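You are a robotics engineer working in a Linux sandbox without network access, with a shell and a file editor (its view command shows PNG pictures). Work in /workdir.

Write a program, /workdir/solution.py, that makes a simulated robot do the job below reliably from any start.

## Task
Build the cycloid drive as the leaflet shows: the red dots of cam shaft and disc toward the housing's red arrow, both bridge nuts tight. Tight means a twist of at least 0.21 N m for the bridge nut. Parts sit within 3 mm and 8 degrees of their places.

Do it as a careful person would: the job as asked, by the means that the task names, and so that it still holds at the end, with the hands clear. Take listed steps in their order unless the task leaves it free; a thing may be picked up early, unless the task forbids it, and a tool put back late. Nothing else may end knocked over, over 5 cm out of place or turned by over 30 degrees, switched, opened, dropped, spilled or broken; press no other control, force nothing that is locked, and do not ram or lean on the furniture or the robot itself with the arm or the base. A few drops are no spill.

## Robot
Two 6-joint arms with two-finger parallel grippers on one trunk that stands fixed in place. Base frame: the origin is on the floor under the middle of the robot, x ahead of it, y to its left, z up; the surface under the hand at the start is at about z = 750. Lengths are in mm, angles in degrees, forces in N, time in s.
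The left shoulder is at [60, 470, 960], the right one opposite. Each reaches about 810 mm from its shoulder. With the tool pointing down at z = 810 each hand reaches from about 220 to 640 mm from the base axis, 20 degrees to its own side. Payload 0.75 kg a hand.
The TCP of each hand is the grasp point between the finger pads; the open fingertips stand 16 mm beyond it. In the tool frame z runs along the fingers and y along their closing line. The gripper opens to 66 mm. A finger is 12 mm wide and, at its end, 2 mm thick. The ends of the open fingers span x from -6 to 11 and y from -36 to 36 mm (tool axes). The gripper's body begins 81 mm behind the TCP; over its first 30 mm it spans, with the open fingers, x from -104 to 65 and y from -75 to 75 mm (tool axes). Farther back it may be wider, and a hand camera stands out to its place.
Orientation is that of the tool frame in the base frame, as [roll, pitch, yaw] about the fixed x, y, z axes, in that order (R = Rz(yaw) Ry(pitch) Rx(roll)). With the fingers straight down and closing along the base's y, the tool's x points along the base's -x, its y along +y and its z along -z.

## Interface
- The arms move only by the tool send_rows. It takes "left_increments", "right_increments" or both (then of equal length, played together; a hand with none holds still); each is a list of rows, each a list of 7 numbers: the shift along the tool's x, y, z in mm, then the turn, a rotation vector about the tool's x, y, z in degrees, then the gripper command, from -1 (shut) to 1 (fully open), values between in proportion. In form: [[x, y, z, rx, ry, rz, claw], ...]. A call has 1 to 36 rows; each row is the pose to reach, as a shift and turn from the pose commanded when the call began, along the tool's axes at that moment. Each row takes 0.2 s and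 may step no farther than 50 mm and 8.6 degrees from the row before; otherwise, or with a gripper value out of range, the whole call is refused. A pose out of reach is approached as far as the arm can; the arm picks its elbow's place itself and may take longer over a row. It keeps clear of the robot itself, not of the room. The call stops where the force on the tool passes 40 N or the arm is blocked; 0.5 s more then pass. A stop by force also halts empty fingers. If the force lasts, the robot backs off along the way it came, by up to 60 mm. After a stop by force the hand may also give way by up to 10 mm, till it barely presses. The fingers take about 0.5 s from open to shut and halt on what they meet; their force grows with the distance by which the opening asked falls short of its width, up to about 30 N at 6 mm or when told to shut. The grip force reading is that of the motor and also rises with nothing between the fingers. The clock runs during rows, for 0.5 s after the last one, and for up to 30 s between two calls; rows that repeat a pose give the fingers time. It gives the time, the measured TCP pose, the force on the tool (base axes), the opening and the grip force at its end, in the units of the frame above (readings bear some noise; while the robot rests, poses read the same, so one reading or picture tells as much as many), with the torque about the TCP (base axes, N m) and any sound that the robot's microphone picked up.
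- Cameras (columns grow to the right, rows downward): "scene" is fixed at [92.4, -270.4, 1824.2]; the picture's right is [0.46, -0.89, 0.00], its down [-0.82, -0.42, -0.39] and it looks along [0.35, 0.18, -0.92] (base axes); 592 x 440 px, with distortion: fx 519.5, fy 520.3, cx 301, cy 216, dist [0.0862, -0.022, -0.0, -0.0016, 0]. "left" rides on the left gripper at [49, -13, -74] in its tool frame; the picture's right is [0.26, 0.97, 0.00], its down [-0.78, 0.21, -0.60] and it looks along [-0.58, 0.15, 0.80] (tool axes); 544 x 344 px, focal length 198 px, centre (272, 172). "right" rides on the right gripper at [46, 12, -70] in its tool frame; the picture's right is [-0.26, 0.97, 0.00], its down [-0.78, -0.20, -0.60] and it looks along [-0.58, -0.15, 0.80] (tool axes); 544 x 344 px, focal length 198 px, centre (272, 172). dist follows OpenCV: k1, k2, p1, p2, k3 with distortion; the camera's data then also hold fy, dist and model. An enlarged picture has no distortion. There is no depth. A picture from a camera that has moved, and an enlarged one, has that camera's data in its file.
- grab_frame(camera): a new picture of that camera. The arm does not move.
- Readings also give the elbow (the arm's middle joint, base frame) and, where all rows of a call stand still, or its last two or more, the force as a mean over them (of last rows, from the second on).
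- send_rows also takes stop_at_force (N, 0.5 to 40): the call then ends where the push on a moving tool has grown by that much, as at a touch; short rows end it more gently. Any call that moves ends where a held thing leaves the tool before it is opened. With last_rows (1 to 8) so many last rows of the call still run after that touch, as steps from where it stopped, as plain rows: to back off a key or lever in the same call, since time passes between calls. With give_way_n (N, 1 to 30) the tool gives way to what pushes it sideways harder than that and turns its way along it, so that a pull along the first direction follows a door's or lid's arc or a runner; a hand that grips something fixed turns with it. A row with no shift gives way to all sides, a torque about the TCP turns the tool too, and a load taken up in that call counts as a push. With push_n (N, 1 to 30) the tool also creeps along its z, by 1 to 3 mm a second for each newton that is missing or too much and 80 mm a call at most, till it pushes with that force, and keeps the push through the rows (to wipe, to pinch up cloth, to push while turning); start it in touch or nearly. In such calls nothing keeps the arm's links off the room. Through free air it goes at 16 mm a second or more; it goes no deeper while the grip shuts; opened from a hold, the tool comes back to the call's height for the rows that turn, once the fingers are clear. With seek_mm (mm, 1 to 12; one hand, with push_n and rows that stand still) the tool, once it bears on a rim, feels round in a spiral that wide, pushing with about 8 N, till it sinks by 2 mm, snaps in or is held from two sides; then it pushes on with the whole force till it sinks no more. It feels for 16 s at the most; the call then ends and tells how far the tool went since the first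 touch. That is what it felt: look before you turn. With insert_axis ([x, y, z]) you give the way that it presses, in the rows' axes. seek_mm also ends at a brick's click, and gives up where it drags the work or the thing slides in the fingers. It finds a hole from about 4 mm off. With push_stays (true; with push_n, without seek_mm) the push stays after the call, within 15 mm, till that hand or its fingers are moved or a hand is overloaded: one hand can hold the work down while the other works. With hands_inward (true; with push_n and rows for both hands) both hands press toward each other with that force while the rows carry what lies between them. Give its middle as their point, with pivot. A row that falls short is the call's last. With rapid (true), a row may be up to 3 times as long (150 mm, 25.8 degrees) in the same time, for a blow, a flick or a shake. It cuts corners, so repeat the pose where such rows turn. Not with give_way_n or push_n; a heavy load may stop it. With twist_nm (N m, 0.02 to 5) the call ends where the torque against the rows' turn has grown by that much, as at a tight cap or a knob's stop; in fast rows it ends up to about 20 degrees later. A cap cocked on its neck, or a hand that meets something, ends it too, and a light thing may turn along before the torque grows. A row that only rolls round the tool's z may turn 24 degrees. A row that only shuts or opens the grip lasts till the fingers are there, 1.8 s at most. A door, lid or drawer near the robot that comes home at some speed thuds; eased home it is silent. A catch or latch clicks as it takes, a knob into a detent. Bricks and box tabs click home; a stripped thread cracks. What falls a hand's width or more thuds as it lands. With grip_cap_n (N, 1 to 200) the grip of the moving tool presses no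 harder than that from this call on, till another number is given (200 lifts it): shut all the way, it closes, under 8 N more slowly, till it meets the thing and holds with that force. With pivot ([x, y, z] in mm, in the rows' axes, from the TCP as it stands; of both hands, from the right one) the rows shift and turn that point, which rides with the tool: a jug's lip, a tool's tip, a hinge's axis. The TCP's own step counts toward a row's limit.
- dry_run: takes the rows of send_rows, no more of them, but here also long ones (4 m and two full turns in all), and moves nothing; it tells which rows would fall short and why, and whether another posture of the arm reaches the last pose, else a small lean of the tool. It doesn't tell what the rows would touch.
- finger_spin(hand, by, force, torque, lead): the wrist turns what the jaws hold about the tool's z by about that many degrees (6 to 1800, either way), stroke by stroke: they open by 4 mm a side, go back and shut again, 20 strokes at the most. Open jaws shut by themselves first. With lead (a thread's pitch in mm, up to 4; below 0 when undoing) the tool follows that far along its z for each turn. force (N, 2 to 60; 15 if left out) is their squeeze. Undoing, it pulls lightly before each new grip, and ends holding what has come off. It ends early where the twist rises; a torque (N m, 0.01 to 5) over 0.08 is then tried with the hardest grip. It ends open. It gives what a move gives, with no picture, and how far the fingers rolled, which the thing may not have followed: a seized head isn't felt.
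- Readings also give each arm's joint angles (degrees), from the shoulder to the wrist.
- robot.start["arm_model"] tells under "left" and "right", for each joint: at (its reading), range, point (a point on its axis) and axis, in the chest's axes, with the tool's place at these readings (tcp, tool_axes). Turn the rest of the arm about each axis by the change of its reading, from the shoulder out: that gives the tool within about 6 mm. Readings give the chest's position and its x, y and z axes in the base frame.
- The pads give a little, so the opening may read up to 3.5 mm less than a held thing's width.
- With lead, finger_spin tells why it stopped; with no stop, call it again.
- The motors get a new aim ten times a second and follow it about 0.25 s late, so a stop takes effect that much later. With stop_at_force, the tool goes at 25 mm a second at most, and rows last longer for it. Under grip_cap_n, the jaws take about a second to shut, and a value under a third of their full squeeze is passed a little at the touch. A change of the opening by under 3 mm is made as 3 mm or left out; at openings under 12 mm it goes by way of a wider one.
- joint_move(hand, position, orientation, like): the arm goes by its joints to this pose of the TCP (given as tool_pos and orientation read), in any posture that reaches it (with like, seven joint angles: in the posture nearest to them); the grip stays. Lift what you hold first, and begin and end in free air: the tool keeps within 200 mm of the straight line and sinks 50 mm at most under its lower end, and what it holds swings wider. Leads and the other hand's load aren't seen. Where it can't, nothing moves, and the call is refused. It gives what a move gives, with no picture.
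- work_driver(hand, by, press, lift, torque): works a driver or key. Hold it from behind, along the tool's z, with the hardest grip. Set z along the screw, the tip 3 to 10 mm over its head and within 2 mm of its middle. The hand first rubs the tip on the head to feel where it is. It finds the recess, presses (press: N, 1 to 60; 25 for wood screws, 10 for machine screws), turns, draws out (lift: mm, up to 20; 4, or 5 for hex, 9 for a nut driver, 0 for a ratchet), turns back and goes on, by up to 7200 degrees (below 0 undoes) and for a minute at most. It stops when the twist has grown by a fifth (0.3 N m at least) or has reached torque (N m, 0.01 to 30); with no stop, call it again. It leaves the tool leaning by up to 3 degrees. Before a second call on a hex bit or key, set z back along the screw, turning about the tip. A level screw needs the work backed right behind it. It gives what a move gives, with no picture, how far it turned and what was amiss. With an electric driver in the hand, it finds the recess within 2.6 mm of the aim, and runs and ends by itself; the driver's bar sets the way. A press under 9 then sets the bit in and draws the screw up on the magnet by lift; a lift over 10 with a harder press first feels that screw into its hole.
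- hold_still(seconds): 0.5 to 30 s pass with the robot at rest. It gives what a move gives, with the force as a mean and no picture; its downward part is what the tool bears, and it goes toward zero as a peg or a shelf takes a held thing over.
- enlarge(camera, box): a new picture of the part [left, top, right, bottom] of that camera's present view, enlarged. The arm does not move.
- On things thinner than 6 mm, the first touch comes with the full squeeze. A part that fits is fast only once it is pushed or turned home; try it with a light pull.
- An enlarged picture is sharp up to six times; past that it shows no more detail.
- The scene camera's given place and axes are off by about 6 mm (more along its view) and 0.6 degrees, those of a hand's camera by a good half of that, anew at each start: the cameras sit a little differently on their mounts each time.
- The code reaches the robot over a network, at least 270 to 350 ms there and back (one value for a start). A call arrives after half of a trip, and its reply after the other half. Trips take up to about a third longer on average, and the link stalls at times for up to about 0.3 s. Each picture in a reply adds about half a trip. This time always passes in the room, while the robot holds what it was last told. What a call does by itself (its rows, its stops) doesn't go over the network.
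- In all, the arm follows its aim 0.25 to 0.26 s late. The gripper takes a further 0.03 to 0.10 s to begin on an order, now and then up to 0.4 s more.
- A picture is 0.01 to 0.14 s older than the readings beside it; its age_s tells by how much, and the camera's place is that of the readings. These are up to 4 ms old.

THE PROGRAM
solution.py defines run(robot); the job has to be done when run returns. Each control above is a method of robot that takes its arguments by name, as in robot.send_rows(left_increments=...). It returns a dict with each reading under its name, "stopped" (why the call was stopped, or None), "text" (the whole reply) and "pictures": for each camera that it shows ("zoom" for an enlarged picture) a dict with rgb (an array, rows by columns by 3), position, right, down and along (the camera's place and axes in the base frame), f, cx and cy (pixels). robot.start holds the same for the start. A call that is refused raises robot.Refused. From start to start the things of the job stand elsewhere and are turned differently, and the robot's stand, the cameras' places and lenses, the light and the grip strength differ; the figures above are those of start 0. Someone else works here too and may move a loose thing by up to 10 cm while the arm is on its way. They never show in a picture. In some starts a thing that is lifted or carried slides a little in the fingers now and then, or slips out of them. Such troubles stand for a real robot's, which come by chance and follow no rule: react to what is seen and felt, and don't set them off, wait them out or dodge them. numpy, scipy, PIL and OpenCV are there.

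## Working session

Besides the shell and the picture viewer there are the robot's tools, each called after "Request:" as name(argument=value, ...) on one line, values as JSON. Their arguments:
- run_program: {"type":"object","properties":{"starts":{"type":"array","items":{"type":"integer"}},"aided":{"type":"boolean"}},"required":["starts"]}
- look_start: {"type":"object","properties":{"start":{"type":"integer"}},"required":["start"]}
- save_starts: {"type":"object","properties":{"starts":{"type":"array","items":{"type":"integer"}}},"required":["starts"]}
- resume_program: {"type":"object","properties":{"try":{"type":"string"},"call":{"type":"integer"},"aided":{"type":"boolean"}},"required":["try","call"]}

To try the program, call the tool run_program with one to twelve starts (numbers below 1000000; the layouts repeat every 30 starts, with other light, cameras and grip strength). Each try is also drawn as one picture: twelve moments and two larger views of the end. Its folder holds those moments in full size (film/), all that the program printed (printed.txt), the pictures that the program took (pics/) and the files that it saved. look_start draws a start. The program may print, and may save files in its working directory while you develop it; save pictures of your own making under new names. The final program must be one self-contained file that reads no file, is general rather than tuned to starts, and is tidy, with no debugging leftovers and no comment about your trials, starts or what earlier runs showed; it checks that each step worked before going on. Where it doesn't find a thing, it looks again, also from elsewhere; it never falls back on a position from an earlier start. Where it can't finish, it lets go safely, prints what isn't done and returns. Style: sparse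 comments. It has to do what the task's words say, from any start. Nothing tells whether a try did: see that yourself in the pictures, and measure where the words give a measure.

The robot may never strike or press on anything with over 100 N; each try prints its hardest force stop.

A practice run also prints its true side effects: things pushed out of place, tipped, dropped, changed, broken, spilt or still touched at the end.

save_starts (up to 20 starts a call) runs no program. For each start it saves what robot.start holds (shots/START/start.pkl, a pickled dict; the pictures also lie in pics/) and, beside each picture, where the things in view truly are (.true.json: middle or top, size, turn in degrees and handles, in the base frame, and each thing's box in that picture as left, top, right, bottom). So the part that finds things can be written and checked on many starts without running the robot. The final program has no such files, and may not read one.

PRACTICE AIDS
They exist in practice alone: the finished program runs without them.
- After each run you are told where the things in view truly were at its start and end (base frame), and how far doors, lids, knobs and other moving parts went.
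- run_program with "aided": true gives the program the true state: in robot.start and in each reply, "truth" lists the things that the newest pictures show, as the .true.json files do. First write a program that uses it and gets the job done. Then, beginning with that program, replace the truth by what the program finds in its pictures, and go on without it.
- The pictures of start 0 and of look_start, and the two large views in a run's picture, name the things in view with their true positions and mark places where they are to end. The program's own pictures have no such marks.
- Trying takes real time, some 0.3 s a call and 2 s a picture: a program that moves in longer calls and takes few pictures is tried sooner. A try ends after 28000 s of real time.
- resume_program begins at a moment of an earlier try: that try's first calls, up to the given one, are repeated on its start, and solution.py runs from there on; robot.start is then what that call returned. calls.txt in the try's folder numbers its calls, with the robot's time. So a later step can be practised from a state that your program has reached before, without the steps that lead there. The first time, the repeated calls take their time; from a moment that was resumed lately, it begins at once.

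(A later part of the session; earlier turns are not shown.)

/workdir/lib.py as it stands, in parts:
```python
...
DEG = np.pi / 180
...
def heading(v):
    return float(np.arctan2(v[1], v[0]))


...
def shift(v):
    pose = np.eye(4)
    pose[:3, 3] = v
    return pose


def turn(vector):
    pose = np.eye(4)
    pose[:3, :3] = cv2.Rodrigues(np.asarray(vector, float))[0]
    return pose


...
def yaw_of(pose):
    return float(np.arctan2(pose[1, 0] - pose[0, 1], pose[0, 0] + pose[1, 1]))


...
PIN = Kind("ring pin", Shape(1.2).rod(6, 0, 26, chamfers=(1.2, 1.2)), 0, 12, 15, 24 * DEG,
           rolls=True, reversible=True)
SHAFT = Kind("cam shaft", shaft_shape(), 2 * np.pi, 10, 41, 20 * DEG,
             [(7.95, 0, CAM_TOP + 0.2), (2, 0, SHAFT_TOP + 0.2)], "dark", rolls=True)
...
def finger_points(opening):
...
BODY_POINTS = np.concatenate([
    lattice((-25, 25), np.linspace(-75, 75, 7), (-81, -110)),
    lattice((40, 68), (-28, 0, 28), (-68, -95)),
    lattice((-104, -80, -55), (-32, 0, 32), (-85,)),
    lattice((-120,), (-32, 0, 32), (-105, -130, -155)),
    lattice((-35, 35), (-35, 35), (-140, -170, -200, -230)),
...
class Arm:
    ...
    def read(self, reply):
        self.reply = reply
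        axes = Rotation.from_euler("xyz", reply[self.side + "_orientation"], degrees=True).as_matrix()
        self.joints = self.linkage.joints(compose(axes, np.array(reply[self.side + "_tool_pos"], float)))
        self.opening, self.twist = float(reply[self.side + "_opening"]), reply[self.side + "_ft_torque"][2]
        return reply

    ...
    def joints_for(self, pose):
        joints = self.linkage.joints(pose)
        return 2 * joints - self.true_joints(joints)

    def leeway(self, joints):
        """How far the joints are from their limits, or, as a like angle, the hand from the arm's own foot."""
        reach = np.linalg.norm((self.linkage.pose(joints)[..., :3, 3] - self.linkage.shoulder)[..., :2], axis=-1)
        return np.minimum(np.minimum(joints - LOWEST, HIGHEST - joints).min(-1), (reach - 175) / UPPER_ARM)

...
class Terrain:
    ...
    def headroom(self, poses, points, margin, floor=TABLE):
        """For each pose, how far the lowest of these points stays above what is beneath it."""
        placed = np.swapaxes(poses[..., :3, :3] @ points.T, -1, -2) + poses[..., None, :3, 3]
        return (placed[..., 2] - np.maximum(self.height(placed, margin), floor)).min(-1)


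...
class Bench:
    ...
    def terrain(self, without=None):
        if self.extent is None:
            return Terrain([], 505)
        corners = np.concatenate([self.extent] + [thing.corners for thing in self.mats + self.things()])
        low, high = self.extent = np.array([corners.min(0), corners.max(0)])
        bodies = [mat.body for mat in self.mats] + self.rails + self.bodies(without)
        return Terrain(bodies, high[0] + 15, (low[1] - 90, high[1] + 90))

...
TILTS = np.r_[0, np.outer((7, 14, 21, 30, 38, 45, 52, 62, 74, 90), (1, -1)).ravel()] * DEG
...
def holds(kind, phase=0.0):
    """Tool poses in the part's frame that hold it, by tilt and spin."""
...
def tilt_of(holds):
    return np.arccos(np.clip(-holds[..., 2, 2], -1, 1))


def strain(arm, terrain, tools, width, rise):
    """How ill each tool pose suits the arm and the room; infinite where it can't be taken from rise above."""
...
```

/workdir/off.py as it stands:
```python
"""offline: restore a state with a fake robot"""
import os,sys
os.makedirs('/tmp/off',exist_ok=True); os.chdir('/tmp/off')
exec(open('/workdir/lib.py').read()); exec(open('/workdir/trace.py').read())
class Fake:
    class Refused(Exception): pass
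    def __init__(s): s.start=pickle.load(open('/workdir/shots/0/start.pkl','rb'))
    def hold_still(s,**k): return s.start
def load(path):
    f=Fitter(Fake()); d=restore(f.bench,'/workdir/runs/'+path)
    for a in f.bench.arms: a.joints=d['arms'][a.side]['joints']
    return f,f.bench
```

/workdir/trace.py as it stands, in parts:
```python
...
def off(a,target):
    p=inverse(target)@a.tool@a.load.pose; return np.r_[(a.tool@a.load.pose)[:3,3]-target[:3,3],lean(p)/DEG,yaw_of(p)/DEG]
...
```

Request:
run_program(starts=[31,32,43,57,58,40,42,44,45,46,47,49], aided=true)

```text
start 31: the program ran to its end; ended at 1694 s after 860 calls; force stops 0; side effects: none; picture: runs/035_start31/film.png
truly, at the start (base frame, mm): drive housing middle [319.0, -23.0, 786.0], turned 32.0 degrees; ring pin middle [305.0, 189.0, 771.0], turned 20.0 degrees; ring pin middle [376.0, 291.0, 771.0], turned -170.0 degrees; ring pin middle [335.0, 377.0, 756.0], turned -5.0 degrees; ring pin middle [295.0, 374.0, 763.0], turned 26.0 degrees; ring pin middle [412.0, 278.0, 771.0], turned 144.0 degrees; ring pin middle [413.0, 322.0, 771.0], turned -168.0 degrees; ring pin middle [296.0, 312.0, 771.0], turned -64.0 degrees; ring pin middle [464.0, 367.0, 763.0], turned -117.0 degrees; ring pin middle [366.0, 208.0, 771.0], turned 176.0 degrees; cam shaft middle [468.0, 79.0, 759.0], turned -175.0 degrees; bronze bush middle [491.0, 169.0, 768.0], turned -78.0 degrees; lobed disc middle [338.0, -241.0, 767.0], turned -135.0 degrees; output flange middle [357.0, -431.0, 779.0], turned -82.0 degrees; bridge plate middle [478.0, -385.0, 770.0], turned -97.0 degrees; bridge nut middle [472.0, 299.0, 765.0], turned -113.0 degrees
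truly, at the end (base frame, mm): drive housing middle [317.0, -19.0, 786.0], turned 32.0 degrees; ring pin middle [272.0, -21.0, 781.0], turned 4.0 degrees; ring pin middle [338.0, 20.0, 781.0], turned 160.0 degrees; ring pin middle [341.0, -58.0, 781.0], turned -40.0 degrees; ring pin middle [281.0, 8.0, 781.0], turned -2.0 degrees; ring pin middle [359.0, -3.0, 781.0], turned 71.0 degrees; ring pin middle [284.0, -49.0, 781.0], turned -123.0 degrees; ring pin middle [308.0, 25.0, 781.0], turned -91.0 degrees; ring pin middle [360.0, -34.0, 781.0], turned -160.0 degrees; ring pin middle [311.0, -64.0, 781.0], turned 162.0 degrees; cam shaft middle [319.0, -22.0, 796.0], turned 33.0 degrees; bronze bush middle [319.0, -22.0, 786.0], turned -93.0 degrees; lobed disc middle [319.0, -22.0, 786.0], turned 31.0 degrees; output flange middle [317.0, -20.0, 799.0], turned -58.0 degrees; bridge plate middle [317.0, -20.0, 807.0], turned -148.0 degrees; bridge nut middle [375.0, 16.0, 820.0], turned -11.0 degrees
The drive is built and both nuts are tight.

start 32: the program ran to its end; ended at 948 s after 435 calls; force stops 0; side effects: none; picture: runs/035_start32/film.png
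truly, at the start (base frame, mm): drive housing middle [388.0, -171.0, 786.0], turned 52.0 degrees; ring pin middle [339.0, 229.0, 771.0], turned -16.0 degrees; ring pin middle [269.0, 173.0, 756.0], turned -151.0 degrees; ring pin middle [323.0, 127.0, 771.0], turned -90.0 degrees; ring pin middle [390.0, 274.0, 763.0], turned 89.0 degrees; ring pin middle [452.0, 183.0, 771.0], turned -122.0 degrees; ring pin middle [402.0, 174.0, 771.0], turned 102.0 degrees; ring pin middle [283.0, 232.0, 771.0], turned -135.0 degrees; ring pin middle [488.0, 191.0, 771.0], turned -1.0 degrees; ring pin middle [386.0, 132.0, 771.0], turned 70.0 degrees; cam shaft middle [502.0, 301.0, 759.0], turned -3.0 degrees; bronze bush middle [526.0, 14.0, 764.0], turned -154.0 degrees; lobed disc middle [312.0, -361.0, 768.0], turned 60.0 degrees; output flange middle [362.0, -512.0, 779.0], turned 28.0 degrees; bridge plate middle [472.0, -423.0, 770.0], turned -89.0 degrees; bridge nut middle [459.0, 241.0, 765.0], turned 82.0 degrees
truly, at the end (base frame, mm): drive housing middle [388.0, -171.0, 786.0], turned 52.0 degrees; ring pin middle [367.0, -211.0, 781.0], turned -56.0 degrees; ring pin middle [269.0, 173.0, 756.0], turned -151.0 degrees; ring pin middle [398.0, -215.0, 781.0], turned -113.0 degrees; ring pin middle [346.0, -188.0, 781.0], turned 51.0 degrees; ring pin middle [433.0, -169.0, 781.0], turned -175.0 degrees; ring pin middle [423.0, -199.0, 781.0], turned 66.0 degrees; ring pin middle [345.0, -157.0, 781.0], turned -157.0 degrees; ring pin middle [364.0, -133.0, 781.0], turned -25.0 degrees; ring pin middle [394.0, -126.0, 781.0], turned 33.0 degrees; cam shaft middle [502.0, 301.0, 759.0], turned -3.0 degrees; bronze bush middle [526.0, 13.0, 764.0], turned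 -154.0 degrees; lobed disc middle [312.0, -361.0, 768.0], turned 60.0 degrees; output flange middle [362.0, -512.0, 779.0], turned 28.0 degrees; bridge plate middle [472.0, -423.0, 770.0], turned -89.0 degrees; bridge nut middle [459.0, 241.0, 765.0], turned 82.0 degrees
Not done: the ring pins, the cam shaft, the bush, the disc, the flange, the bridge, the nuts; no grip suits the ring pin.

start 43: the program ran to its end; ended at 849 s after 410 calls; force stops 0; side effects: cd shaft is still touched; picture: runs/035_start43/film.png
truly, at the start (base frame, mm): drive housing middle [359.0, -134.0, 786.0], turned -72.0 degrees; ring pin middle [294.0, 92.0, 771.0], turned 126.0 degrees; ring pin middle [261.0, 274.0, 763.0], turned 142.0 degrees; ring pin middle [360.0, 209.0, 771.0], turned 115.0 degrees; ring pin middle [332.0, 210.0, 771.0], turned -45.0 degrees; ring pin middle [358.0, 250.0, 771.0], turned 141.0 degrees; ring pin middle [428.0, 268.0, 763.0], turned 20.0 degrees; ring pin middle [418.0, 85.0, 771.0], turned -29.0 degrees; ring pin middle [236.0, 239.0, 771.0], turned -58.0 degrees; cam shaft middle [500.0, 132.0, 759.0], turned 130.0 degrees; bronze bush middle [465.0, 208.0, 768.0], turned 145.0 degrees; lobed disc middle [327.0, -307.0, 766.0], turned 166.0 degrees; output flange middle [282.0, -531.0, 779.0], turned -124.0 degrees; bridge plate middle [420.0, -440.0, 770.0], turned -90.0 degrees; bridge nut middle [362.0, 131.0, 765.0], turned -35.0 degrees; bridge nut middle [409.0, 203.0, 765.0], turned 179.0 degrees
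truly, at the end (base frame, mm): drive housing middle [359.0, -134.0, 786.0], turned -72.0 degrees; ring pin middle [336.0, -172.0, 781.0], turned 113.0 degrees; ring pin middle [395.0, -106.0, 781.0], turned -111.0 degrees; ring pin middle [393.0, -164.0, 781.0], turned 115.0 degrees; ring pin middle [368.0, -90.0, 781.0], turned 117.0 degrees; ring pin middle [365.0, -179.0, 781.0], turned -149.0 degrees; ring pin middle [404.0, -136.0, 781.0], turned -66.0 degrees; ring pin middle [338.0, -94.0, 781.0], turned -17.0 degrees; ring pin middle [317.0, -117.0, 781.0], turned -28.0 degrees; ring pin middle [317.0, -148.0, 781.0], turned 94.0 degrees; cam shaft middle [321.0, 476.0, 975.0], turned -75.0 degrees; bronze bush middle [465.0, 208.0, 768.0], turned 145.0 degrees; lobed disc middle [327.0, -307.0, 766.0], turned 166.0 degrees; output flange middle [282.0, -531.0, 779.0], turned -124.0 degrees; bridge plate middle [420.0, -440.0, 770.0], turned -90.0 degrees; bridge nut middle [362.0, 131.0, 765.0], turned -35.0 degrees
Not done: the cam shaft, the bush, the disc, the flange, the bridge, the nuts; the cam shaft can't be put down anywhere.

start 57: the program ran to its end; ended at 898 s after 421 calls; force stops 0; side effects: none; picture: runs/035_start57/film.png
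truly, at the start (base frame, mm): drive housing middle [322.0, -118.0, 786.0], turned 0.0 degrees; ring pin middle [477.0, 275.0, 763.0], turned 122.0 degrees; ring pin middle [336.0, 205.0, 771.0], turned 90.0 degrees; ring pin middle [288.0, 199.0, 771.0], turned 73.0 degrees; ring pin middle [262.0, 246.0, 756.0], turned -90.0 degrees; ring pin middle [423.0, 123.0, 771.0], turned 77.0 degrees; ring pin middle [287.0, 274.0, 763.0], turned -84.0 degrees; ring pin middle [311.0, 88.0, 771.0], turned -176.0 degrees; ring pin middle [304.0, 231.0, 771.0], turned -18.0 degrees; ring pin middle [361.0, 235.0, 771.0], turned -159.0 degrees; cam shaft middle [552.0, 31.0, 759.0], turned -89.0 degrees; bronze bush middle [533.0, 192.0, 764.0], turned -110.0 degrees; lobed disc middle [396.0, -341.0, 768.0], turned -93.0 degrees; output flange middle [332.0, -544.0, 779.0], turned 86.0 degrees; bridge plate middle [480.0, -463.0, 770.0], turned -92.0 degrees; bridge nut middle [379.0, 100.0, 765.0], turned 168.0 degrees
truly, at the end (base frame, mm): drive housing middle [322.0, -118.0, 786.0], turned 0.0 degrees; ring pin middle [361.0, -96.0, 781.0], turned 92.0 degrees; ring pin middle [307.0, -76.0, 781.0], turned 75.0 degrees; ring pin middle [351.0, -153.0, 781.0], turned -160.0 degrees; ring pin middle [277.0, -126.0, 781.0], turned -29.0 degrees; ring pin middle [337.0, -76.0, 781.0], turned 77.0 degrees; ring pin middle [292.0, -153.0, 781.0], turned 37.0 degrees; ring pin middle [283.0, -95.0, 781.0], turned -176.0 degrees; ring pin middle [321.0, -164.0, 781.0], turned -62.0 degrees; ring pin middle [366.0, -126.0, 781.0], turned 156.0 degrees; cam shaft middle [552.0, 31.0, 759.0], turned -89.0 degrees; bronze bush middle [533.0, 192.0, 764.0], turned -110.0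 degrees; lobed disc middle [396.0, -341.0, 768.0], turned -93.0 degrees; output flange middle [332.0, -544.0, 779.0], turned 86.0 degrees; bridge plate middle [480.0, -463.0, 770.0], turned -92.0 degrees; bridge nut middle [379.0, 100.0, 765.0], turned 168.0 degrees
Not done: the cam shaft, the bush, the disc, the flange, the bridge, the nuts; no grip suits the cam shaft.

start 58: the program ran to its end; ended at 732 s after 364 calls; force stops 0; side effects: none; picture: runs/035_start58/film.png
truly, at the start (base frame, mm): drive housing middle [298.0, -51.0, 786.0], turned -104.0 degrees; ring pin middle [313.0, 245.0, 771.0], turned -11.0 degrees; ring pin middle [419.0, 215.0, 771.0], turned 121.0 degrees; ring pin middle [409.0, 354.0, 771.0], turned -124.0 degrees; ring pin middle [451.0, 258.0, 771.0], turned 150.0 degrees; ring pin middle [265.0, 385.0, 756.0], turned 161.0 degrees; ring pin middle [421.0, 186.0, 771.0], turned 141.0 degrees; ring pin middle [288.0, 356.0, 771.0], turned -149.0 degrees; ring pin middle [246.0, 230.0, 771.0], turned -21.0 degrees; ring pin middle [223.0, 284.0, 763.0], turned 123.0 degrees; cam shaft middle [516.0, 231.0, 759.0], turned -91.0 degrees; bronze bush middle [482.0, 329.0, 764.0], turned 77.0 degrees; lobed disc middle [243.0, -244.0, 766.0], turned 176.0 degrees; output flange middle [292.0, -350.0, 779.0], turned 114.0 degrees; bridge plate middle [426.0, -378.0, 770.0], turned -91.0 degrees; bridge nut middle [395.0, 299.0, 765.0], turned -159.0 degrees
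truly, at the end (base frame, mm): drive housing middle [298.0, -51.0, 786.0], turned -104.0 degrees; ring pin middle [255.0, -41.0, 781.0], turned -39.0 degrees; ring pin middle [343.0, -46.0, 781.0], turned 108.0 degrees; ring pin middle [302.0, -7.0, 781.0], turned 133.0 degrees; ring pin middle [258.0, -71.0, 781.0], turned 107.0 degrees; ring pin middle [265.0, 385.0, 756.0], turned 161.0 degrees; ring pin middle [281.0, -93.0, 781.0], turned 113.0 degrees; ring pin middle [272.0, -15.0, 781.0], turned 167.0 degrees; ring pin middle [330.0, -19.0, 781.0], turned -19.0 degrees; ring pin middle [336.0, -76.0, 781.0], turned -130.0 degrees; cam shaft middle [516.0, 231.0, 759.0], turned -91.0 degrees; bronze bush middle [482.0, 329.0, 764.0], turned 77.0 degrees; lobed disc middle [243.0, -244.0, 766.0], turned 176.0 degrees; output flange middle [292.0, -350.0, 779.0], turned 114.0 degrees; bridge plate middle [426.0, -378.0, 770.0], turned -91.0 degrees; bridge nut middle [395.0, 299.0, 765.0], turned -159.0 degrees
Not done: the ring pins, the cam shaft, the bush, the disc, the flange, the bridge, the nuts; no grip suits the ring pin.

start 40: the program ran to its end; ended at 1018 s after 476 calls; force stops 0; side effects: none; picture: runs/035_start40/film.png
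truly, at the start (base frame, mm): drive housing middle [345.0, -104.0, 786.0], turned -154.0 degrees; ring pin middle [259.0, 135.0, 771.0], turned 177.0 degrees; ring pin middle [374.0, 188.0, 771.0], turned -154.0 degrees; ring pin middle [212.0, 257.0, 756.0], turned -87.0 degrees; ring pin middle [243.0, 174.0, 771.0], turned -5.0 degrees; ring pin middle [295.0, 249.0, 771.0], turned 89.0 degrees; ring pin middle [419.0, 309.0, 771.0], turned -11.0 degrees; ring pin middle [290.0, 306.0, 771.0], turned -61.0 degrees; ring pin middle [214.0, 135.0, 756.0], turned -87.0 degrees; ring pin middle [429.0, 265.0, 771.0], turned 18.0 degrees; cam shaft middle [323.0, 123.0, 786.0], turned -51.0 degrees; bronze bush middle [447.0, 114.0, 768.0], turned -125.0 degrees; lobed disc middle [251.0, -278.0, 768.0], turned 169.0 degrees; output flange middle [289.0, -431.0, 779.0], turned -165.0 degrees; bridge plate middle [431.0, -355.0, 770.0], turned -91.0 degrees; bridge nut middle [373.0, 294.0, 765.0], turned -19.0 degrees
truly, at the end (base frame, mm): drive housing middle [345.0, -104.0, 786.0], turned -154.0 degrees; ring pin middle [301.0, -117.0, 781.0], turned 158.0 degrees; ring pin middle [304.0, -86.0, 781.0], turned 175.0 degrees; ring pin middle [319.0, -141.0, 781.0], turned 17.0 degrees; ring pin middle [377.0, -136.0, 781.0], turned -173.0 degrees; ring pin middle [325.0, -64.0, 781.0], turned 69.0 degrees; ring pin middle [349.0, -150.0, 781.0], turned 176.0 degrees; ring pin middle [381.0, -78.0, 781.0], turned 132.0 degrees; ring pin middle [193.0, 77.0, 756.0], turned 122.0 degrees; ring pin middle [356.0, -61.0, 781.0], turned -27.0 degrees; cam shaft middle [330.0, 77.0, 767.0], turned 145.0 degrees; bronze bush middle [447.0, 114.0, 768.0], turned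 -125.0 degrees; lobed disc middle [251.0, -278.0, 768.0], turned 169.0 degrees; output flange middle [289.0, -431.0, 779.0], turned -165.0 degrees; bridge plate middle [431.0, -355.0, 770.0], turned -91.0 degrees; bridge nut middle [373.0, 294.0, 765.0], turned -19.0 degrees
Not done: the ring pins, the cam shaft, the bush, the disc, the flange, the bridge, the nuts; no grip suits the ring pin.

start 42: the program ran to its end; ended at 2066 s after 1019 calls; force stops 0; side effects: none; picture: runs/035_start42/film.png
truly, at the start (base frame, mm): drive housing middle [366.0, -131.0, 786.0], turned 32.0 degrees; ring pin middle [285.0, 146.0, 771.0], turned 135.0 degrees; ring pin middle [320.0, 151.0, 771.0], turned -123.0 degrees; ring pin middle [287.0, 259.0, 771.0], turned -137.0 degrees; ring pin middle [474.0, 289.0, 771.0], turned -12.0 degrees; ring pin middle [324.0, 323.0, 756.0], turned -180.0 degrees; ring pin middle [378.0, 201.0, 771.0], turned 26.0 degrees; ring pin middle [478.0, 161.0, 771.0], turned 70.0 degrees; ring pin middle [403.0, 232.0, 771.0], turned 100.0 degrees; ring pin middle [307.0, 198.0, 771.0], turned 157.0 degrees; cam shaft middle [291.0, 58.0, 778.0], turned -140.0 degrees; bronze bush middle [474.0, 77.0, 768.0], turned -50.0 degrees; lobed disc middle [343.0, -333.0, 768.0], turned 113.0 degrees; output flange middle [375.0, -497.0, 779.0], turned -44.0 degrees; bridge plate middle [484.0, -408.0, 770.0], turned -89.0 degrees; bridge nut middle [416.0, 319.0, 759.0], turned -91.0 degrees
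truly, at the end (base frame, mm): drive housing middle [367.0, -131.0, 786.0], turned 32.0 degrees; ring pin middle [408.0, -114.0, 781.0], turned 106.0 degrees; ring pin middle [361.0, -176.0, 781.0], turned 16.0 degrees; ring pin middle [388.0, -91.0, 781.0], turned 45.0 degrees; ring pin middle [357.0, -87.0, 781.0], turned -42.0 degrees; ring pin middle [333.0, -161.0, 781.0], turned -93.0 degrees; ring pin middle [322.0, -133.0, 781.0], turned -16.0 degrees; ring pin middle [331.0, -104.0, 781.0], turned 43.0 degrees; ring pin middle [410.0, -145.0, 781.0], turned 50.0 degrees; ring pin middle [391.0, -169.0, 781.0], turned 129.0 degrees; cam shaft middle [368.0, -134.0, 796.0], turned 30.0 degrees; lobed disc middle [368.0, -134.0, 786.0], turned 32.0 degrees; output flange middle [366.0, -131.0, 799.0], turned 33.0 degrees; bridge plate middle [366.0, -131.0, 807.0], turned -148.0 degrees; bridge nut middle [424.0, -94.0, 820.0], turned -42.0 degrees; bridge nut middle [309.0, -167.0, 820.0], turned 113.0 degrees
The drive is built and both nuts are tight.

start 44: the program ran to its end; ended at 2200 s after 1075 calls; force stops 0; side effects: none; picture: runs/035_start44/film.png
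truly, at the start (base frame, mm): drive housing middle [417.0, -82.0, 786.0], turned -27.0 degrees; ring pin middle [258.0, 139.0, 756.0], turned -89.0 degrees; ring pin middle [378.0, 140.0, 771.0], turned -21.0 degrees; ring pin middle [499.0, 219.0, 771.0], turned -164.0 degrees; ring pin middle [267.0, 262.0, 756.0], turned 90.0 degrees; ring pin middle [343.0, 171.0, 771.0], turned 54.0 degrees; ring pin middle [408.0, 260.0, 771.0], turned -139.0 degrees; ring pin middle [381.0, 325.0, 763.0], turned -113.0 degrees; ring pin middle [288.0, 319.0, 763.0], turned -157.0 degrees; ring pin middle [439.0, 145.0, 771.0], turned 76.0 degrees; cam shaft middle [440.0, 56.0, 778.0], turned 78.0 degrees; bronze bush middle [499.0, 127.0, 768.0], turned -92.0 degrees; lobed disc middle [373.0, -308.0, 768.0], turned 149.0 degrees; output flange middle [363.0, -413.0, 779.0], turned -92.0 degrees; bridge plate middle [463.0, -431.0, 770.0], turned -96.0 degrees; bridge nut middle [271.0, 210.0, 759.0], turned 46.0 degrees
truly, at the end (base frame, mm): drive housing middle [415.0, -84.0, 786.0], turned -27.0 degrees; ring pin middle [425.0, -128.0, 781.0], turned 143.0 degrees; ring pin middle [421.0, -40.0, 781.0], turned -47.0 degrees; ring pin middle [448.0, -54.0, 781.0], turned 168.0 degrees; ring pin middle [451.0, -111.0, 781.0], turned -172.0 degrees; ring pin middle [372.0, -71.0, 781.0], turned 56.0 degrees; ring pin middle [395.0, -125.0, 781.0], turned 29.0 degrees; ring pin middle [391.0, -47.0, 781.0], turned -169.0 degrees; ring pin middle [460.0, -82.0, 781.0], turned -49.0 degrees; ring pin middle [374.0, -102.0, 781.0], turned 64.0 degrees; cam shaft middle [414.0, -87.0, 796.0], turned -28.0 degrees; bronze bush middle [413.0, -87.0, 786.0], turned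 -141.0 degrees; lobed disc middle [414.0, -87.0, 786.0], turned -27.0 degrees; output flange middle [415.0, -85.0, 799.0], turned -27.0 degrees; bridge plate middle [414.0, -85.0, 807.0], turned -27.0 degrees; bridge nut middle [476.0, -115.0, 820.0], turned -65.0 degrees
The drive is built and both nuts are tight.

start 45: the program ran to its end; ended at 2174 s after 1097 calls; force stops 0; side effects: none; picture: runs/035_start45/film.png
truly, at the start (base frame, mm): drive housing middle [394.0, -103.0, 786.0], turned -140.0 degrees; ring pin middle [435.0, 325.0, 763.0], turned 112.0 degrees; ring pin middle [319.0, 194.0, 771.0], turned -130.0 degrees; ring pin middle [390.0, 175.0, 771.0], turned 57.0 degrees; ring pin middle [317.0, 338.0, 756.0], turned 0.0 degrees; ring pin middle [355.0, 211.0, 771.0], turned -37.0 degrees; ring pin middle [434.0, 256.0, 771.0], turned -90.0 degrees; ring pin middle [399.0, 243.0, 771.0], turned 100.0 degrees; ring pin middle [344.0, 277.0, 771.0], turned -137.0 degrees; ring pin middle [461.0, 279.0, 771.0], turned 177.0 degrees; cam shaft middle [439.0, 55.0, 778.0], turned -83.0 degrees; bronze bush middle [369.0, 59.0, 764.0], turned 30.0 degrees; lobed disc middle [376.0, -330.0, 768.0], turned -27.0 degrees; output flange middle [365.0, -499.0, 779.0], turned -55.0 degrees; bridge plate middle [483.0, -404.0, 770.0], turned -97.0 degrees; bridge nut middle [470.0, 227.0, 765.0], turned -93.0 degrees
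truly, at the end (base frame, mm): drive housing middle [395.0, -102.0, 786.0], turned -140.0 degrees; ring pin middle [434.0, -124.0, 781.0], turned -60.0 degrees; ring pin middle [366.0, -68.0, 781.0], turned -150.0 degrees; ring pin middle [350.0, -94.0, 781.0], turned 26.0 degrees; ring pin middle [439.0, -94.0, 781.0], turned -77.0 degrees; ring pin middle [424.0, -67.0, 781.0], turned 168.0 degrees; ring pin middle [395.0, -57.0, 781.0], turned -126.0 degrees; ring pin middle [411.0, -144.0, 781.0], turned -85.0 degrees; ring pin middle [356.0, -125.0, 781.0], turned -6.0 degrees; ring pin middle [380.0, -144.0, 781.0], turned 127.0 degrees; bronze bush middle [392.0, -100.0, 786.0], turned 20.0 degrees; lobed disc middle [392.0, -100.0, 786.0], turned -140.0 degrees; output flange middle [395.0, -102.0, 799.0], turned 40.0 degrees; bridge plate middle [395.0, -102.0, 807.0], turned -140.0 degrees; bridge nut middle [343.0, -146.0, 820.0], turned -36.0 degrees; bridge nut middle [447.0, -58.0, 820.0], turned -37.0 degrees
The drive is built and both nuts are tight.

start 46: the program ran to its end; ended at 1944 s after 967 calls; force stops 0; side effects: none; picture: runs/035_start46/film.png
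truly, at the start (base frame, mm): drive housing middle [402.0, -99.0, 786.0], turned 52.0 degrees; ring pin middle [397.0, 323.0, 763.0], turned -162.0 degrees; ring pin middle [340.0, 284.0, 771.0], turned -5.0 degrees; ring pin middle [495.0, 154.0, 771.0], turned -118.0 degrees; ring pin middle [378.0, 220.0, 771.0], turned -90.0 degrees; ring pin middle [287.0, 222.0, 771.0], turned -106.0 degrees; ring pin middle [316.0, 328.0, 756.0], turned -16.0 degrees; ring pin middle [347.0, 203.0, 771.0], turned 92.0 degrees; ring pin middle [410.0, 183.0, 771.0], turned 51.0 degrees; ring pin middle [298.0, 276.0, 771.0], turned 4.0 degrees; cam shaft middle [333.0, 57.0, 778.0], turned -99.0 degrees; bronze bush middle [434.0, 95.0, 768.0], turned 127.0 degrees; lobed disc middle [318.0, -335.0, 768.0], turned 94.0 degrees; output flange middle [372.0, -455.0, 779.0], turned 100.0 degrees; bridge plate middle [467.0, -425.0, 770.0], turned -84.0 degrees; bridge nut middle [470.0, 293.0, 765.0], turned 157.0 degrees
truly, at the end (base frame, mm): drive housing middle [403.0, -100.0, 786.0], turned 52.0 degrees; ring pin middle [438.0, -128.0, 781.0], turned 131.0 degrees; ring pin middle [412.0, -144.0, 781.0], turned 147.0 degrees; ring pin middle [360.0, -86.0, 781.0], turned -140.0 degrees; ring pin middle [409.0, -56.0, 781.0], turned -131.0 degrees; ring pin middle [379.0, -62.0, 781.0], turned 100.0 degrees; ring pin middle [361.0, -117.0, 781.0], turned 29.0 degrees; ring pin middle [447.0, -99.0, 781.0], turned 153.0 degrees; lobed disc middle [405.0, -102.0, 786.0], turned 52.0 degrees; output flange middle [402.0, -101.0, 799.0], turned 142.0 degrees; bridge plate middle [403.0, -101.0, 807.0], turned 52.0 degrees; bridge nut middle [445.0, -47.0, 820.0],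 turned -149.0 degrees; bridge nut middle [361.0, -154.0, 820.0], turned -94.0 degrees; kitting board middle [397.0, -433.0, 757.0], turned -84.0 degrees; table scale tare button middle [494.0, 570.0, 769.0], slid to -0.0 (shut 0.0, open 2.0); grey plug middle [278.0, -720.0, 765.0], turned -90.0 degrees
truly, parts that move: table scale tare button slides from 0 (shut) to 2 (open) mm: -0 at the start, -0 to -0 on the way, -0 at the end
The drive is built and both nuts are tight.

start 47: the program ran to its end; ended at 2048 s after 1048 calls; force stops 0; side effects: none; picture: runs/035_start47/film.png
truly, at the start (base frame, mm): drive housing middle [361.0, -68.0, 786.0], turned -84.0 degrees; ring pin middle [232.0, 242.0, 771.0], turned 9.0 degrees; ring pin middle [261.0, 144.0, 771.0], turned 64.0 degrees; ring pin middle [320.0, 179.0, 771.0], turned -180.0 degrees; ring pin middle [362.0, 155.0, 771.0], turned 175.0 degrees; ring pin middle [242.0, 305.0, 771.0], turned -25.0 degrees; ring pin middle [357.0, 258.0, 771.0], turned 28.0 degrees; ring pin middle [429.0, 264.0, 771.0], turned 128.0 degrees; ring pin middle [244.0, 178.0, 771.0], turned -67.0 degrees; ring pin middle [396.0, 170.0, 771.0], turned -145.0 degrees; cam shaft middle [241.0, 81.0, 786.0], turned -92.0 degrees; bronze bush middle [433.0, 72.0, 768.0], turned 91.0 degrees; lobed disc middle [258.0, -317.0, 768.0], turned -179.0 degrees; output flange middle [343.0, -460.0, 779.0], turned 85.0 degrees; bridge plate middle [419.0, -403.0, 770.0], turned -83.0 degrees; bridge nut middle [279.0, 215.0, 765.0], turned -5.0 degrees
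truly, at the end (base frame, mm): drive housing middle [369.0, -55.0, 786.0], turned -81.0 degrees; ring pin middle [339.0, -89.0, 781.0], turned 158.0 degrees; ring pin middle [408.0, -33.0, 781.0], turned 169.0 degrees; ring pin middle [368.0, -100.0, 781.0], turned 157.0 degrees; ring pin middle [413.0, -64.0, 781.0], turned 25.0 degrees; ring pin middle [384.0, -13.0, 781.0], turned 108.0 degrees; ring pin middle [330.0, -32.0, 781.0], turned -73.0 degrees; ring pin middle [324.0, -63.0, 781.0], turned -167.0 degrees; bronze bush middle [365.0, -56.0, 786.0], turned 70.0 degrees; lobed disc middle [365.0, -56.0, 786.0], turned -81.0 degrees; output flange middle [368.0, -55.0, 799.0], turned 100.0 degrees; bridge plate middle [368.0, -54.0, 807.0], turned -81.0 degrees; bridge nut middle [358.0, 12.0, 820.0], turned 118.0 degrees; bridge nut middle [380.0, -122.0, 820.0], turned -58.0 degrees; kitting board middle [349.0, -411.0, 757.0], turned -83.0 degrees; table scale tare button middle [444.0, 570.0, 769.0], slid to -0.0 (shut 0.0, open 2.0)
truly, parts that move: table scale tare button slides from 0 (shut) to 2 (open) mm: -0 at the start, -0 to -0 on the way, -0 at the end
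Not done: the nuts; stopped in row 2 (right hand): the held thing left the tool; the commanded pose is now the measured one.

start 49: the program ran to its end; ended at 2565 s after 1252 calls; force stops 0; side effects: none; picture: runs/035_start49/film.png
truly, at the start (base frame, mm): drive housing middle [363.0, -18.0, 786.0], turned 57.0 degrees; ring pin middle [263.0, 263.0, 756.0], turned -93.0 degrees; ring pin middle [455.0, 424.0, 763.0], turned 22.0 degrees; ring pin middle [498.0, 425.0, 763.0], turned 121.0 degrees; ring pin middle [306.0, 307.0, 771.0], turned 26.0 degrees; ring pin middle [357.0, 253.0, 771.0], turned 77.0 degrees; ring pin middle [338.0, 340.0, 771.0], turned 152.0 degrees; ring pin middle [322.0, 387.0, 771.0], turned 57.0 degrees; ring pin middle [307.0, 254.0, 771.0], turned -155.0 degrees; ring pin middle [391.0, 397.0, 771.0], turned 128.0 degrees; cam shaft middle [288.0, 192.0, 786.0], turned 138.0 degrees; bronze bush middle [452.0, 231.0, 768.0], turned -40.0 degrees; lobed disc middle [357.0, -230.0, 768.0], turned -18.0 degrees; output flange middle [375.0, -383.0, 779.0], turned 65.0 degrees; bridge plate middle [474.0, -285.0, 770.0], turned -88.0 degrees; bridge nut middle [440.0, 380.0, 765.0], turned 175.0 degrees
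truly, at the end (base frame, mm): drive housing middle [362.0, -16.0, 786.0], turned 58.0 degrees; ring pin middle [400.0, -39.0, 781.0], turned -25.0 degrees; ring pin middle [407.0, -9.0, 781.0], turned 74.0 degrees; ring pin middle [364.0, 30.0, 781.0], turned -5.0 degrees; ring pin middle [323.0, -36.0, 781.0], turned 35.0 degrees; ring pin middle [392.0, 18.0, 781.0], turned 74.0 degrees; ring pin middle [335.0, 20.0, 781.0], turned 11.0 degrees; ring pin middle [376.0, -59.0, 781.0], turned 9.0 degrees; ring pin middle [318.0, -7.0, 781.0], turned 84.0 degrees; cam shaft middle [365.0, -17.0, 796.0], turned 56.0 degrees; bronze bush middle [365.0, -18.0, 786.0], turned -68.0 degrees; lobed disc middle [364.0, -18.0, 786.0], turned 58.0 degrees; output flange middle [362.0, -16.0, 799.0], turned 148.0 degrees; bridge plate middle [362.0, -16.0, 807.0], turned -122.0 degrees; bridge nut middle [398.0, 42.0, 820.0], turned -96.0 degrees; bridge nut middle [326.0, -73.0, 820.0], turned -165.0 degrees
The drive is built and both nuts are tight.
```

```bash
cd /workdir; cat > why.py <<'EOF'
exec(open('/workdir/off.py').read())
import glob
def last(run): return run+'/'+sorted((os.path.basename(p) for p in glob.glob(f'/workdir/runs/{run}/state_f*')),key=lambda s:(len(s),s))[-1]
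def why(b,t,kind):
    ter=b.terrain(t); poses=[t.pose]+([t.pose@shift(2*kind.middle)@turn(X*np.pi)] if kind.reversible else [])
    for pose in poses:
        if kind.reversible: pose=pose@turn(Z*heading(pose[2,:3]))
        H=holds(kind,heading(pose[2,:3]) if kind is SHAFT else 0); tools=pose@H
        for arm in b.arms:
            j=arm.joints_for(tools); lee=np.minimum(arm.leeway(j),arm.leeway(arm.joints_for(shift(Z*20)@tools))+3*DEG); c=strain(arm,ter,tools,kind.width,20)
            for i in range(len(H)):
                for k in range(24):
                    if tilt_of(tools[i,k])<56*DEG and k%12==0 and lee[i,k]>-6*DEG and abs(TILTS[i])>40*DEG:
                        T=tools[i,k][None]; print(arm.side,round(TILTS[i]/DEG),k,'tilt',round(tilt_of(T[0])/DEG),'lee',round(lee[i,k]/DEG),(j[i,k]/DEG).round(),'snug',ter.headroom(T,finger_points(kind.width+7),1).round(1),'body',ter.headroom(T,BODY_POINTS,12).round(),c[i,k].round(1))
if __name__=='__main__':
  for run,kind in (('035_start32',PIN),('035_start58',PIN),('035_start57',SHAFT)):
    f,b=load(last(run)); t=[t for t in b.loose if t.kind is kind][0]; print(run,t.middle,t.pose[:3,2],[(m.pose[:2,3],round(yaw_of(m.pose)/DEG)) for m in b.mats],b.extent.ravel()); why(b,t,kind)
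EOF
python3 why.py; for s in 32 58 57; do tail -4 runs/035_start$s/trace.txt | cut -c1-200; done
```

```text
035_start32 [276.22 170.81 756.  ] [ 0.48 -0.88  0.  ] [(array([ 409.41, -423.97]), 1), (array([406.18, 139.49]), 0)] [ 265.3  -548.18  750.    550.18  329.61  821.15]
left 45 12 tilt 45 lee 13 [-57.  66.  59.   4. 101.   4.] snug [-6.] body [-13.] inf
left 52 12 tilt 38 lee 18 [-57.  61.  67.   4.  91.   4.] snug [-6.] body [5.] inf
left 62 12 tilt 28 lee 25 [-56.  54.  77.   3.  78.   5.] snug [-5.9] body [29.] inf
left 74 12 tilt 16 lee 33 [-56.  46.  89.   2.  62.   5.] snug [-5.8] body [57.] inf
left 90 12 tilt 0 lee 32 [-55.  37. 104.   0.  40.   7.] snug [-5.5] body [78.] inf
left -90 0 tilt 0 lee -5 [ -55.   36.  106.    0.   39. -173.] snug [-5.5] body [40.] inf
right 45 12 tilt 45 lee -1 [ 60.  80.  31.  50.  56. 100.] snug [-6.] body [-13.] inf
right -45 0 tilt 45 lee -1 [ 60.  80.  30.  49.  56. -79.] snug [-6.] body [5.] inf
right 52 12 tilt 38 lee -3 [ 61.  82.  24.  39.  60. 110.] snug [-6.] body [5.] inf
right -52 0 tilt 38 lee -3 [ 62.  82.  21.  38.  61. -68.] snug [-6.] body [17.] inf
left 62 12 tilt 28 lee 1 [ -52.   30.  129. -143.    9.  -27.] snug [-3.6] body [-40.] inf
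left -62 0 tilt 28 lee 0 [ -52.   30.  127. -137.    8.  147.] snug [-3.6] body [-3.] inf
left 74 12 tilt 16 lee 6 [ -53.   31.  120.  -10.   15. -162.] snug [-4.4] body [-12.] inf
left -74 0 tilt 16 lee 8 [-53.  31. 118.  -9.  16.  17.] snug [-4.4] body [8.] inf
left 90 12 tilt 0 lee -5 [ -55.   36.  107.    0.   39. -173.] snug [-5.5] body [40.] inf
left -90 0 tilt 0 lee 32 [-55.  37. 105.   0.  40.   7.] snug [-5.5] body [78.] inf
035_start58 [254.19 384.74 756.  ] [-0.35 -0.94  0.  ] [(array([ 353.29, -377.47]), 0), (array([343.1 , 240.24]), 0)] [ 201.23 -497.72  750.    538.19  398.59  821.15]
left 45 12 tilt 45 lee 9 [-60.  40. 125.  45.  54.  14.] snug [1.2] body [-82.] inf
left -45 0 tilt 45 lee 3 [ -60.   39.  126.   46.   54. -165.] snug [2.] body [-45.] inf
left 52 12 tilt 38 lee 9 [-57.  35. 128.  45.  48.  18.] snug [2.] body [-64.] inf
left -52 0 tilt 38 lee 6 [ -56.   34.  129.   45.   48. -162.] snug [2.] body [-57.] inf
left 62 12 tilt 28 lee 9 [-51.  29. 132.  43.  39.  26.] snug [2.1] body [-48.] inf
left -62 0 tilt 28 lee 9 [ -50.   28.  133.   43.   39. -154.] snug [2.1] body [-45.] inf
left 74 12 tilt 16 lee 9 [-42.  24. 136.  35.  28.  41.] snug [2.2] body [-36.] inf
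left -74 0 tilt 16 lee 9 [ -40.   23.  136.   35.   28. -137.] snug [2.2] body [-34.] inf
left 90 12 tilt 0 lee 9 [-27.  20. 138.   3.  20.  85.] snug [2.5] body [-26.] inf
left -90 0 tilt 0 lee 8 [-25.  20. 138.   3.  20. -93.] snug [2.5] body [-26.] inf
left 45 12 tilt 45 lee 6 [ 12.  39. 129. -44.  51. -13.] snug [2.] body [-67.] inf
left -45 0 tilt 45 lee 1 [ 12.  38. 129. -45.  51. 167.] snug [2.] body [-49.] inf
left 52 12 tilt 38 lee 6 [  9.  34. 131. -44.  45. -17.] snug [2.] body [-49.] inf
left -52 0 tilt 38 lee 6 [  8.  33. 132. -44.  45. 162.] snug [2.] body [-37.] inf
left 62 12 tilt 28 lee 7 [  2.  28. 135. -41.  36. -26.] snug [2.1] body [-25.] inf
left -62 0 tilt 28 lee 7 [  1.  27. 135. -42.  36. 153.] snug [2.1] body [-20.] inf
left 74 12 tilt 16 lee 7 [ -8.  23. 137. -32.  26. -44.] snug [2.2] body [-22.] inf
left -74 0 tilt 16 lee 7 [-10.  22. 138. -32.  26. 135.] snug [2.2] body [-20.] inf
left 90 12 tilt 0 lee 8 [-24.  20. 139.   3.  20. -92.] snug [2.5] body [-26.] inf
left -90 0 tilt 0 lee 9 [-26.  20. 138.   3.  20.  86.] snug [2.5] body [-26.] inf
035_start57 [546.73  37.02 757.26] [1.   0.02 0.  ] [(array([ 402.53, -459.56]), -1), (array([392.19, 142.42]), 0)] [ 230.18 -582.19  744.02  574.64  284.14  821.15]
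   925 #428 STATE f428
   940 #433   study ring pin k57 n2 sc 0.85 [276.42 170.95 757.44] lean 89.6 d [ 0.19  0.13  1.34 -0.41 -0.14  0.06]
   940 #433   install raised Unfinished('no grip suits the ring pin')
   947 #435 END {'shaft': -55, 'disc': 8, 'flange': -24}
   711 #358 STATE f358
   725 #362   study ring pin k45 n2 sc 0.81 [256.66 384.15 754.29] lean 90.1 d [ 2.16 -0.47 -1.68  0.09 -0.08  1.46]
   725 #362   install raised Unfinished('no grip suits the ring pin')
   732 #364 END {'shaft': 13, 'disc': -80, 'flange': -142}
   871 #414 STATE f414
   890 #419   study cam shaft k61 n2 sc 0.60 [546.55  36.35 752.5 ] lean 89.5 d [-0.17 -0.68 -4.97  1.71 -0.42  0.01]
   890 #419   install raised Unfinished('no grip suits the cam shaft')
   897 #421 END {'shaft': -89, 'disc': -93, 'flange': 86}
```

```bash
cd /workdir && awk '/#3[6-9][0-9] |#4[0-9][0-9] /' runs/035_start40/trace.txt | grep -v "jog\|STATE" | cut -c1-190 | tail -32; echo; tail -12 runs/035_start43/trace.txt | cut -c1-190
```

```text
   898 #426   descend [-1.43  1.2  -3.36] F[-3.  3.  7.] op10.5
   902 #428   set_down [369.19 169.19 764.  ] 90 0
   916 #432   study ring pin k55 n2 sc 0.71 [362.17 158.73 762.59] lean 90.0 d [ 0.8  -0.12 -1.42 -0.22 -0.15 -0.2 ]
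   923 #434   see grip ring pin k57 sc 0.69 sh 1.00 d [-0.22 -0.79  0.29  0.6  -0.6  -0.12]
   929 #437   descend [-0.3   0.26 -0.4 ] F[-0.  2.  3.] op27.6
   930 #438   grip left ring pin [362. 159. 764.] lean 90 tilt 52 [-0.   -0.22 -0.93 -0.01  0.08 -0.2 ] F[-2.  5.  4.] op10.5
   930 #438   best_stop left 8.3 spot [340.  30. 750.] 0
   930 #438   best_stop left 8.3 spot [340.  30. 750.] 0
   940 #441   held ring pin k58 sc 0.78 sh 0.74 d [-0.21 -0.35  0.21  0.04 -1.34 -0.22]
   940 #441   inspect True [ 2.58 -0.3  15.42] [-0.77 -0.   -0.63]
   947 #445   descend [-2.04  0.67 -3.05] F[-3.  4.  8.] op10.5
   951 #447   set_down [340.  30. 750.] 0 0
   962 #450   see grip ring pin k59 sc 0.73 sh 1.00 d [ 1.46  1.01 -0.67 -0.26  0.06 -0.  ]
   968 #453   descend [ 0.19  0.52 -0.42] F[-4. -8.  4.] op27.6
   970 #454   grip right ring pin [342.  29. 763.] lean 0 tilt 7 [-0.37 -0.56 -1.6  -0.26  0.22  0.05] F[-3. -5.  2.] op10.5
   970 #454   best_stop right 0.3 seat [ 316. -139.  768.] 0
   970 #454   best_stop right 0.3 seat [ 316. -139.  768.] 0
   974 #456   held ring pin k60 sc 0.80 sh 0.84 d [-1.39 -0.2  -0.18 -0.4  -0.2   0.23]
   974 #456   inspect True [ 2.91 -0.31 16.59] [-0.12 -0.01 -0.99]
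   974 #457   see sight_housing housing k61 sc 0.85 sh 0.40 d [-0.49  0.18  0.54 -0.09 -0.07 -0.03]
   979 #459   line_up [2.17 2.31 7.06] bend 98
   982 #460   enter True 8 [ 0.83 -0.04  5.15  0.48 -0.26]
   983 #461   press True [ 1.53  0.94 -0.87  0.09  0.04] F[ 1.  2. 13.] op10.5
   983 #462   held ring pin k62 sc 0.68 sh 0.66 d [ 0.61 -0.23 -0.87  0.63  1.48 -0.35]
   983 #462   inspect True [ 3.14 -0.37 15.78] [-0.15  0.   -0.99]
   983 #462   seat True [0.49 0.42 0.16 1.61 0.34]
   983 #462   insert True F[ 1.  2. 13.] op10.5
   988 #465   see locate ring pin k63 sc 0.86 sh 0.74 d [ 0.48 -0.05 -0.17 -0.03  0.02 -0.  ]
   988 #465   locate (array([-0.25, -0.41, -0.17]), 0.0) ring pin yaw 90.3 
  1012 #474   study ring pin k64 n1 sc 0.75 [188.22  78.07 755.69] lean 89.9 d [-0.06  0.03 -0.33 -0.04  0.07  0.09]
  1012 #474   install raised Unfinished('no grip suits the ring pin')
  1017 #476 END {'shaft': -61, 'disc': -37, 'flange': -11}

   828 #404   descend [-1.45  0.43 -2.85] F[-2.  1.  7.] op26.9
   832 #406   grip left cam shaft [505. 125. 758.] lean 90 tilt 90 [-1.34  0.12 -1.47 -0.12  0.19 -0.13] F[-2.  1.  7.] op8.7
   832 #406   best_stop left 23.2 spot [430.  80. 764.] 90
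   832 #406   best_stop left 23.8 spot [438.  60. 764.] 90
   840 #408   held cam shaft k61 sc 0.51 sh 0.44 d [ 1.09  0.5  -1.05  0.14  4.65 -0.01]
   840 #408   inspect False [3.33 0.49 9.37] [ 1.    0.   -0.08]
   840 #408   set_down [437.85  60.   764.  ] 90 0
   840 #408   best_stop left inf seat [ 358. -137.  768.] 0
   840 #408   best_stop left inf spot [ 250. -210.  750.] 0
   840 #408   install raised Unfinished("the cam shaft can't be put down anywhere")
   840 #408   best_stop left inf spot [ 250. -210.  750.] 0
   849 #410 END {'shaft': -3, 'disc': -122, 'flange': -52}
```

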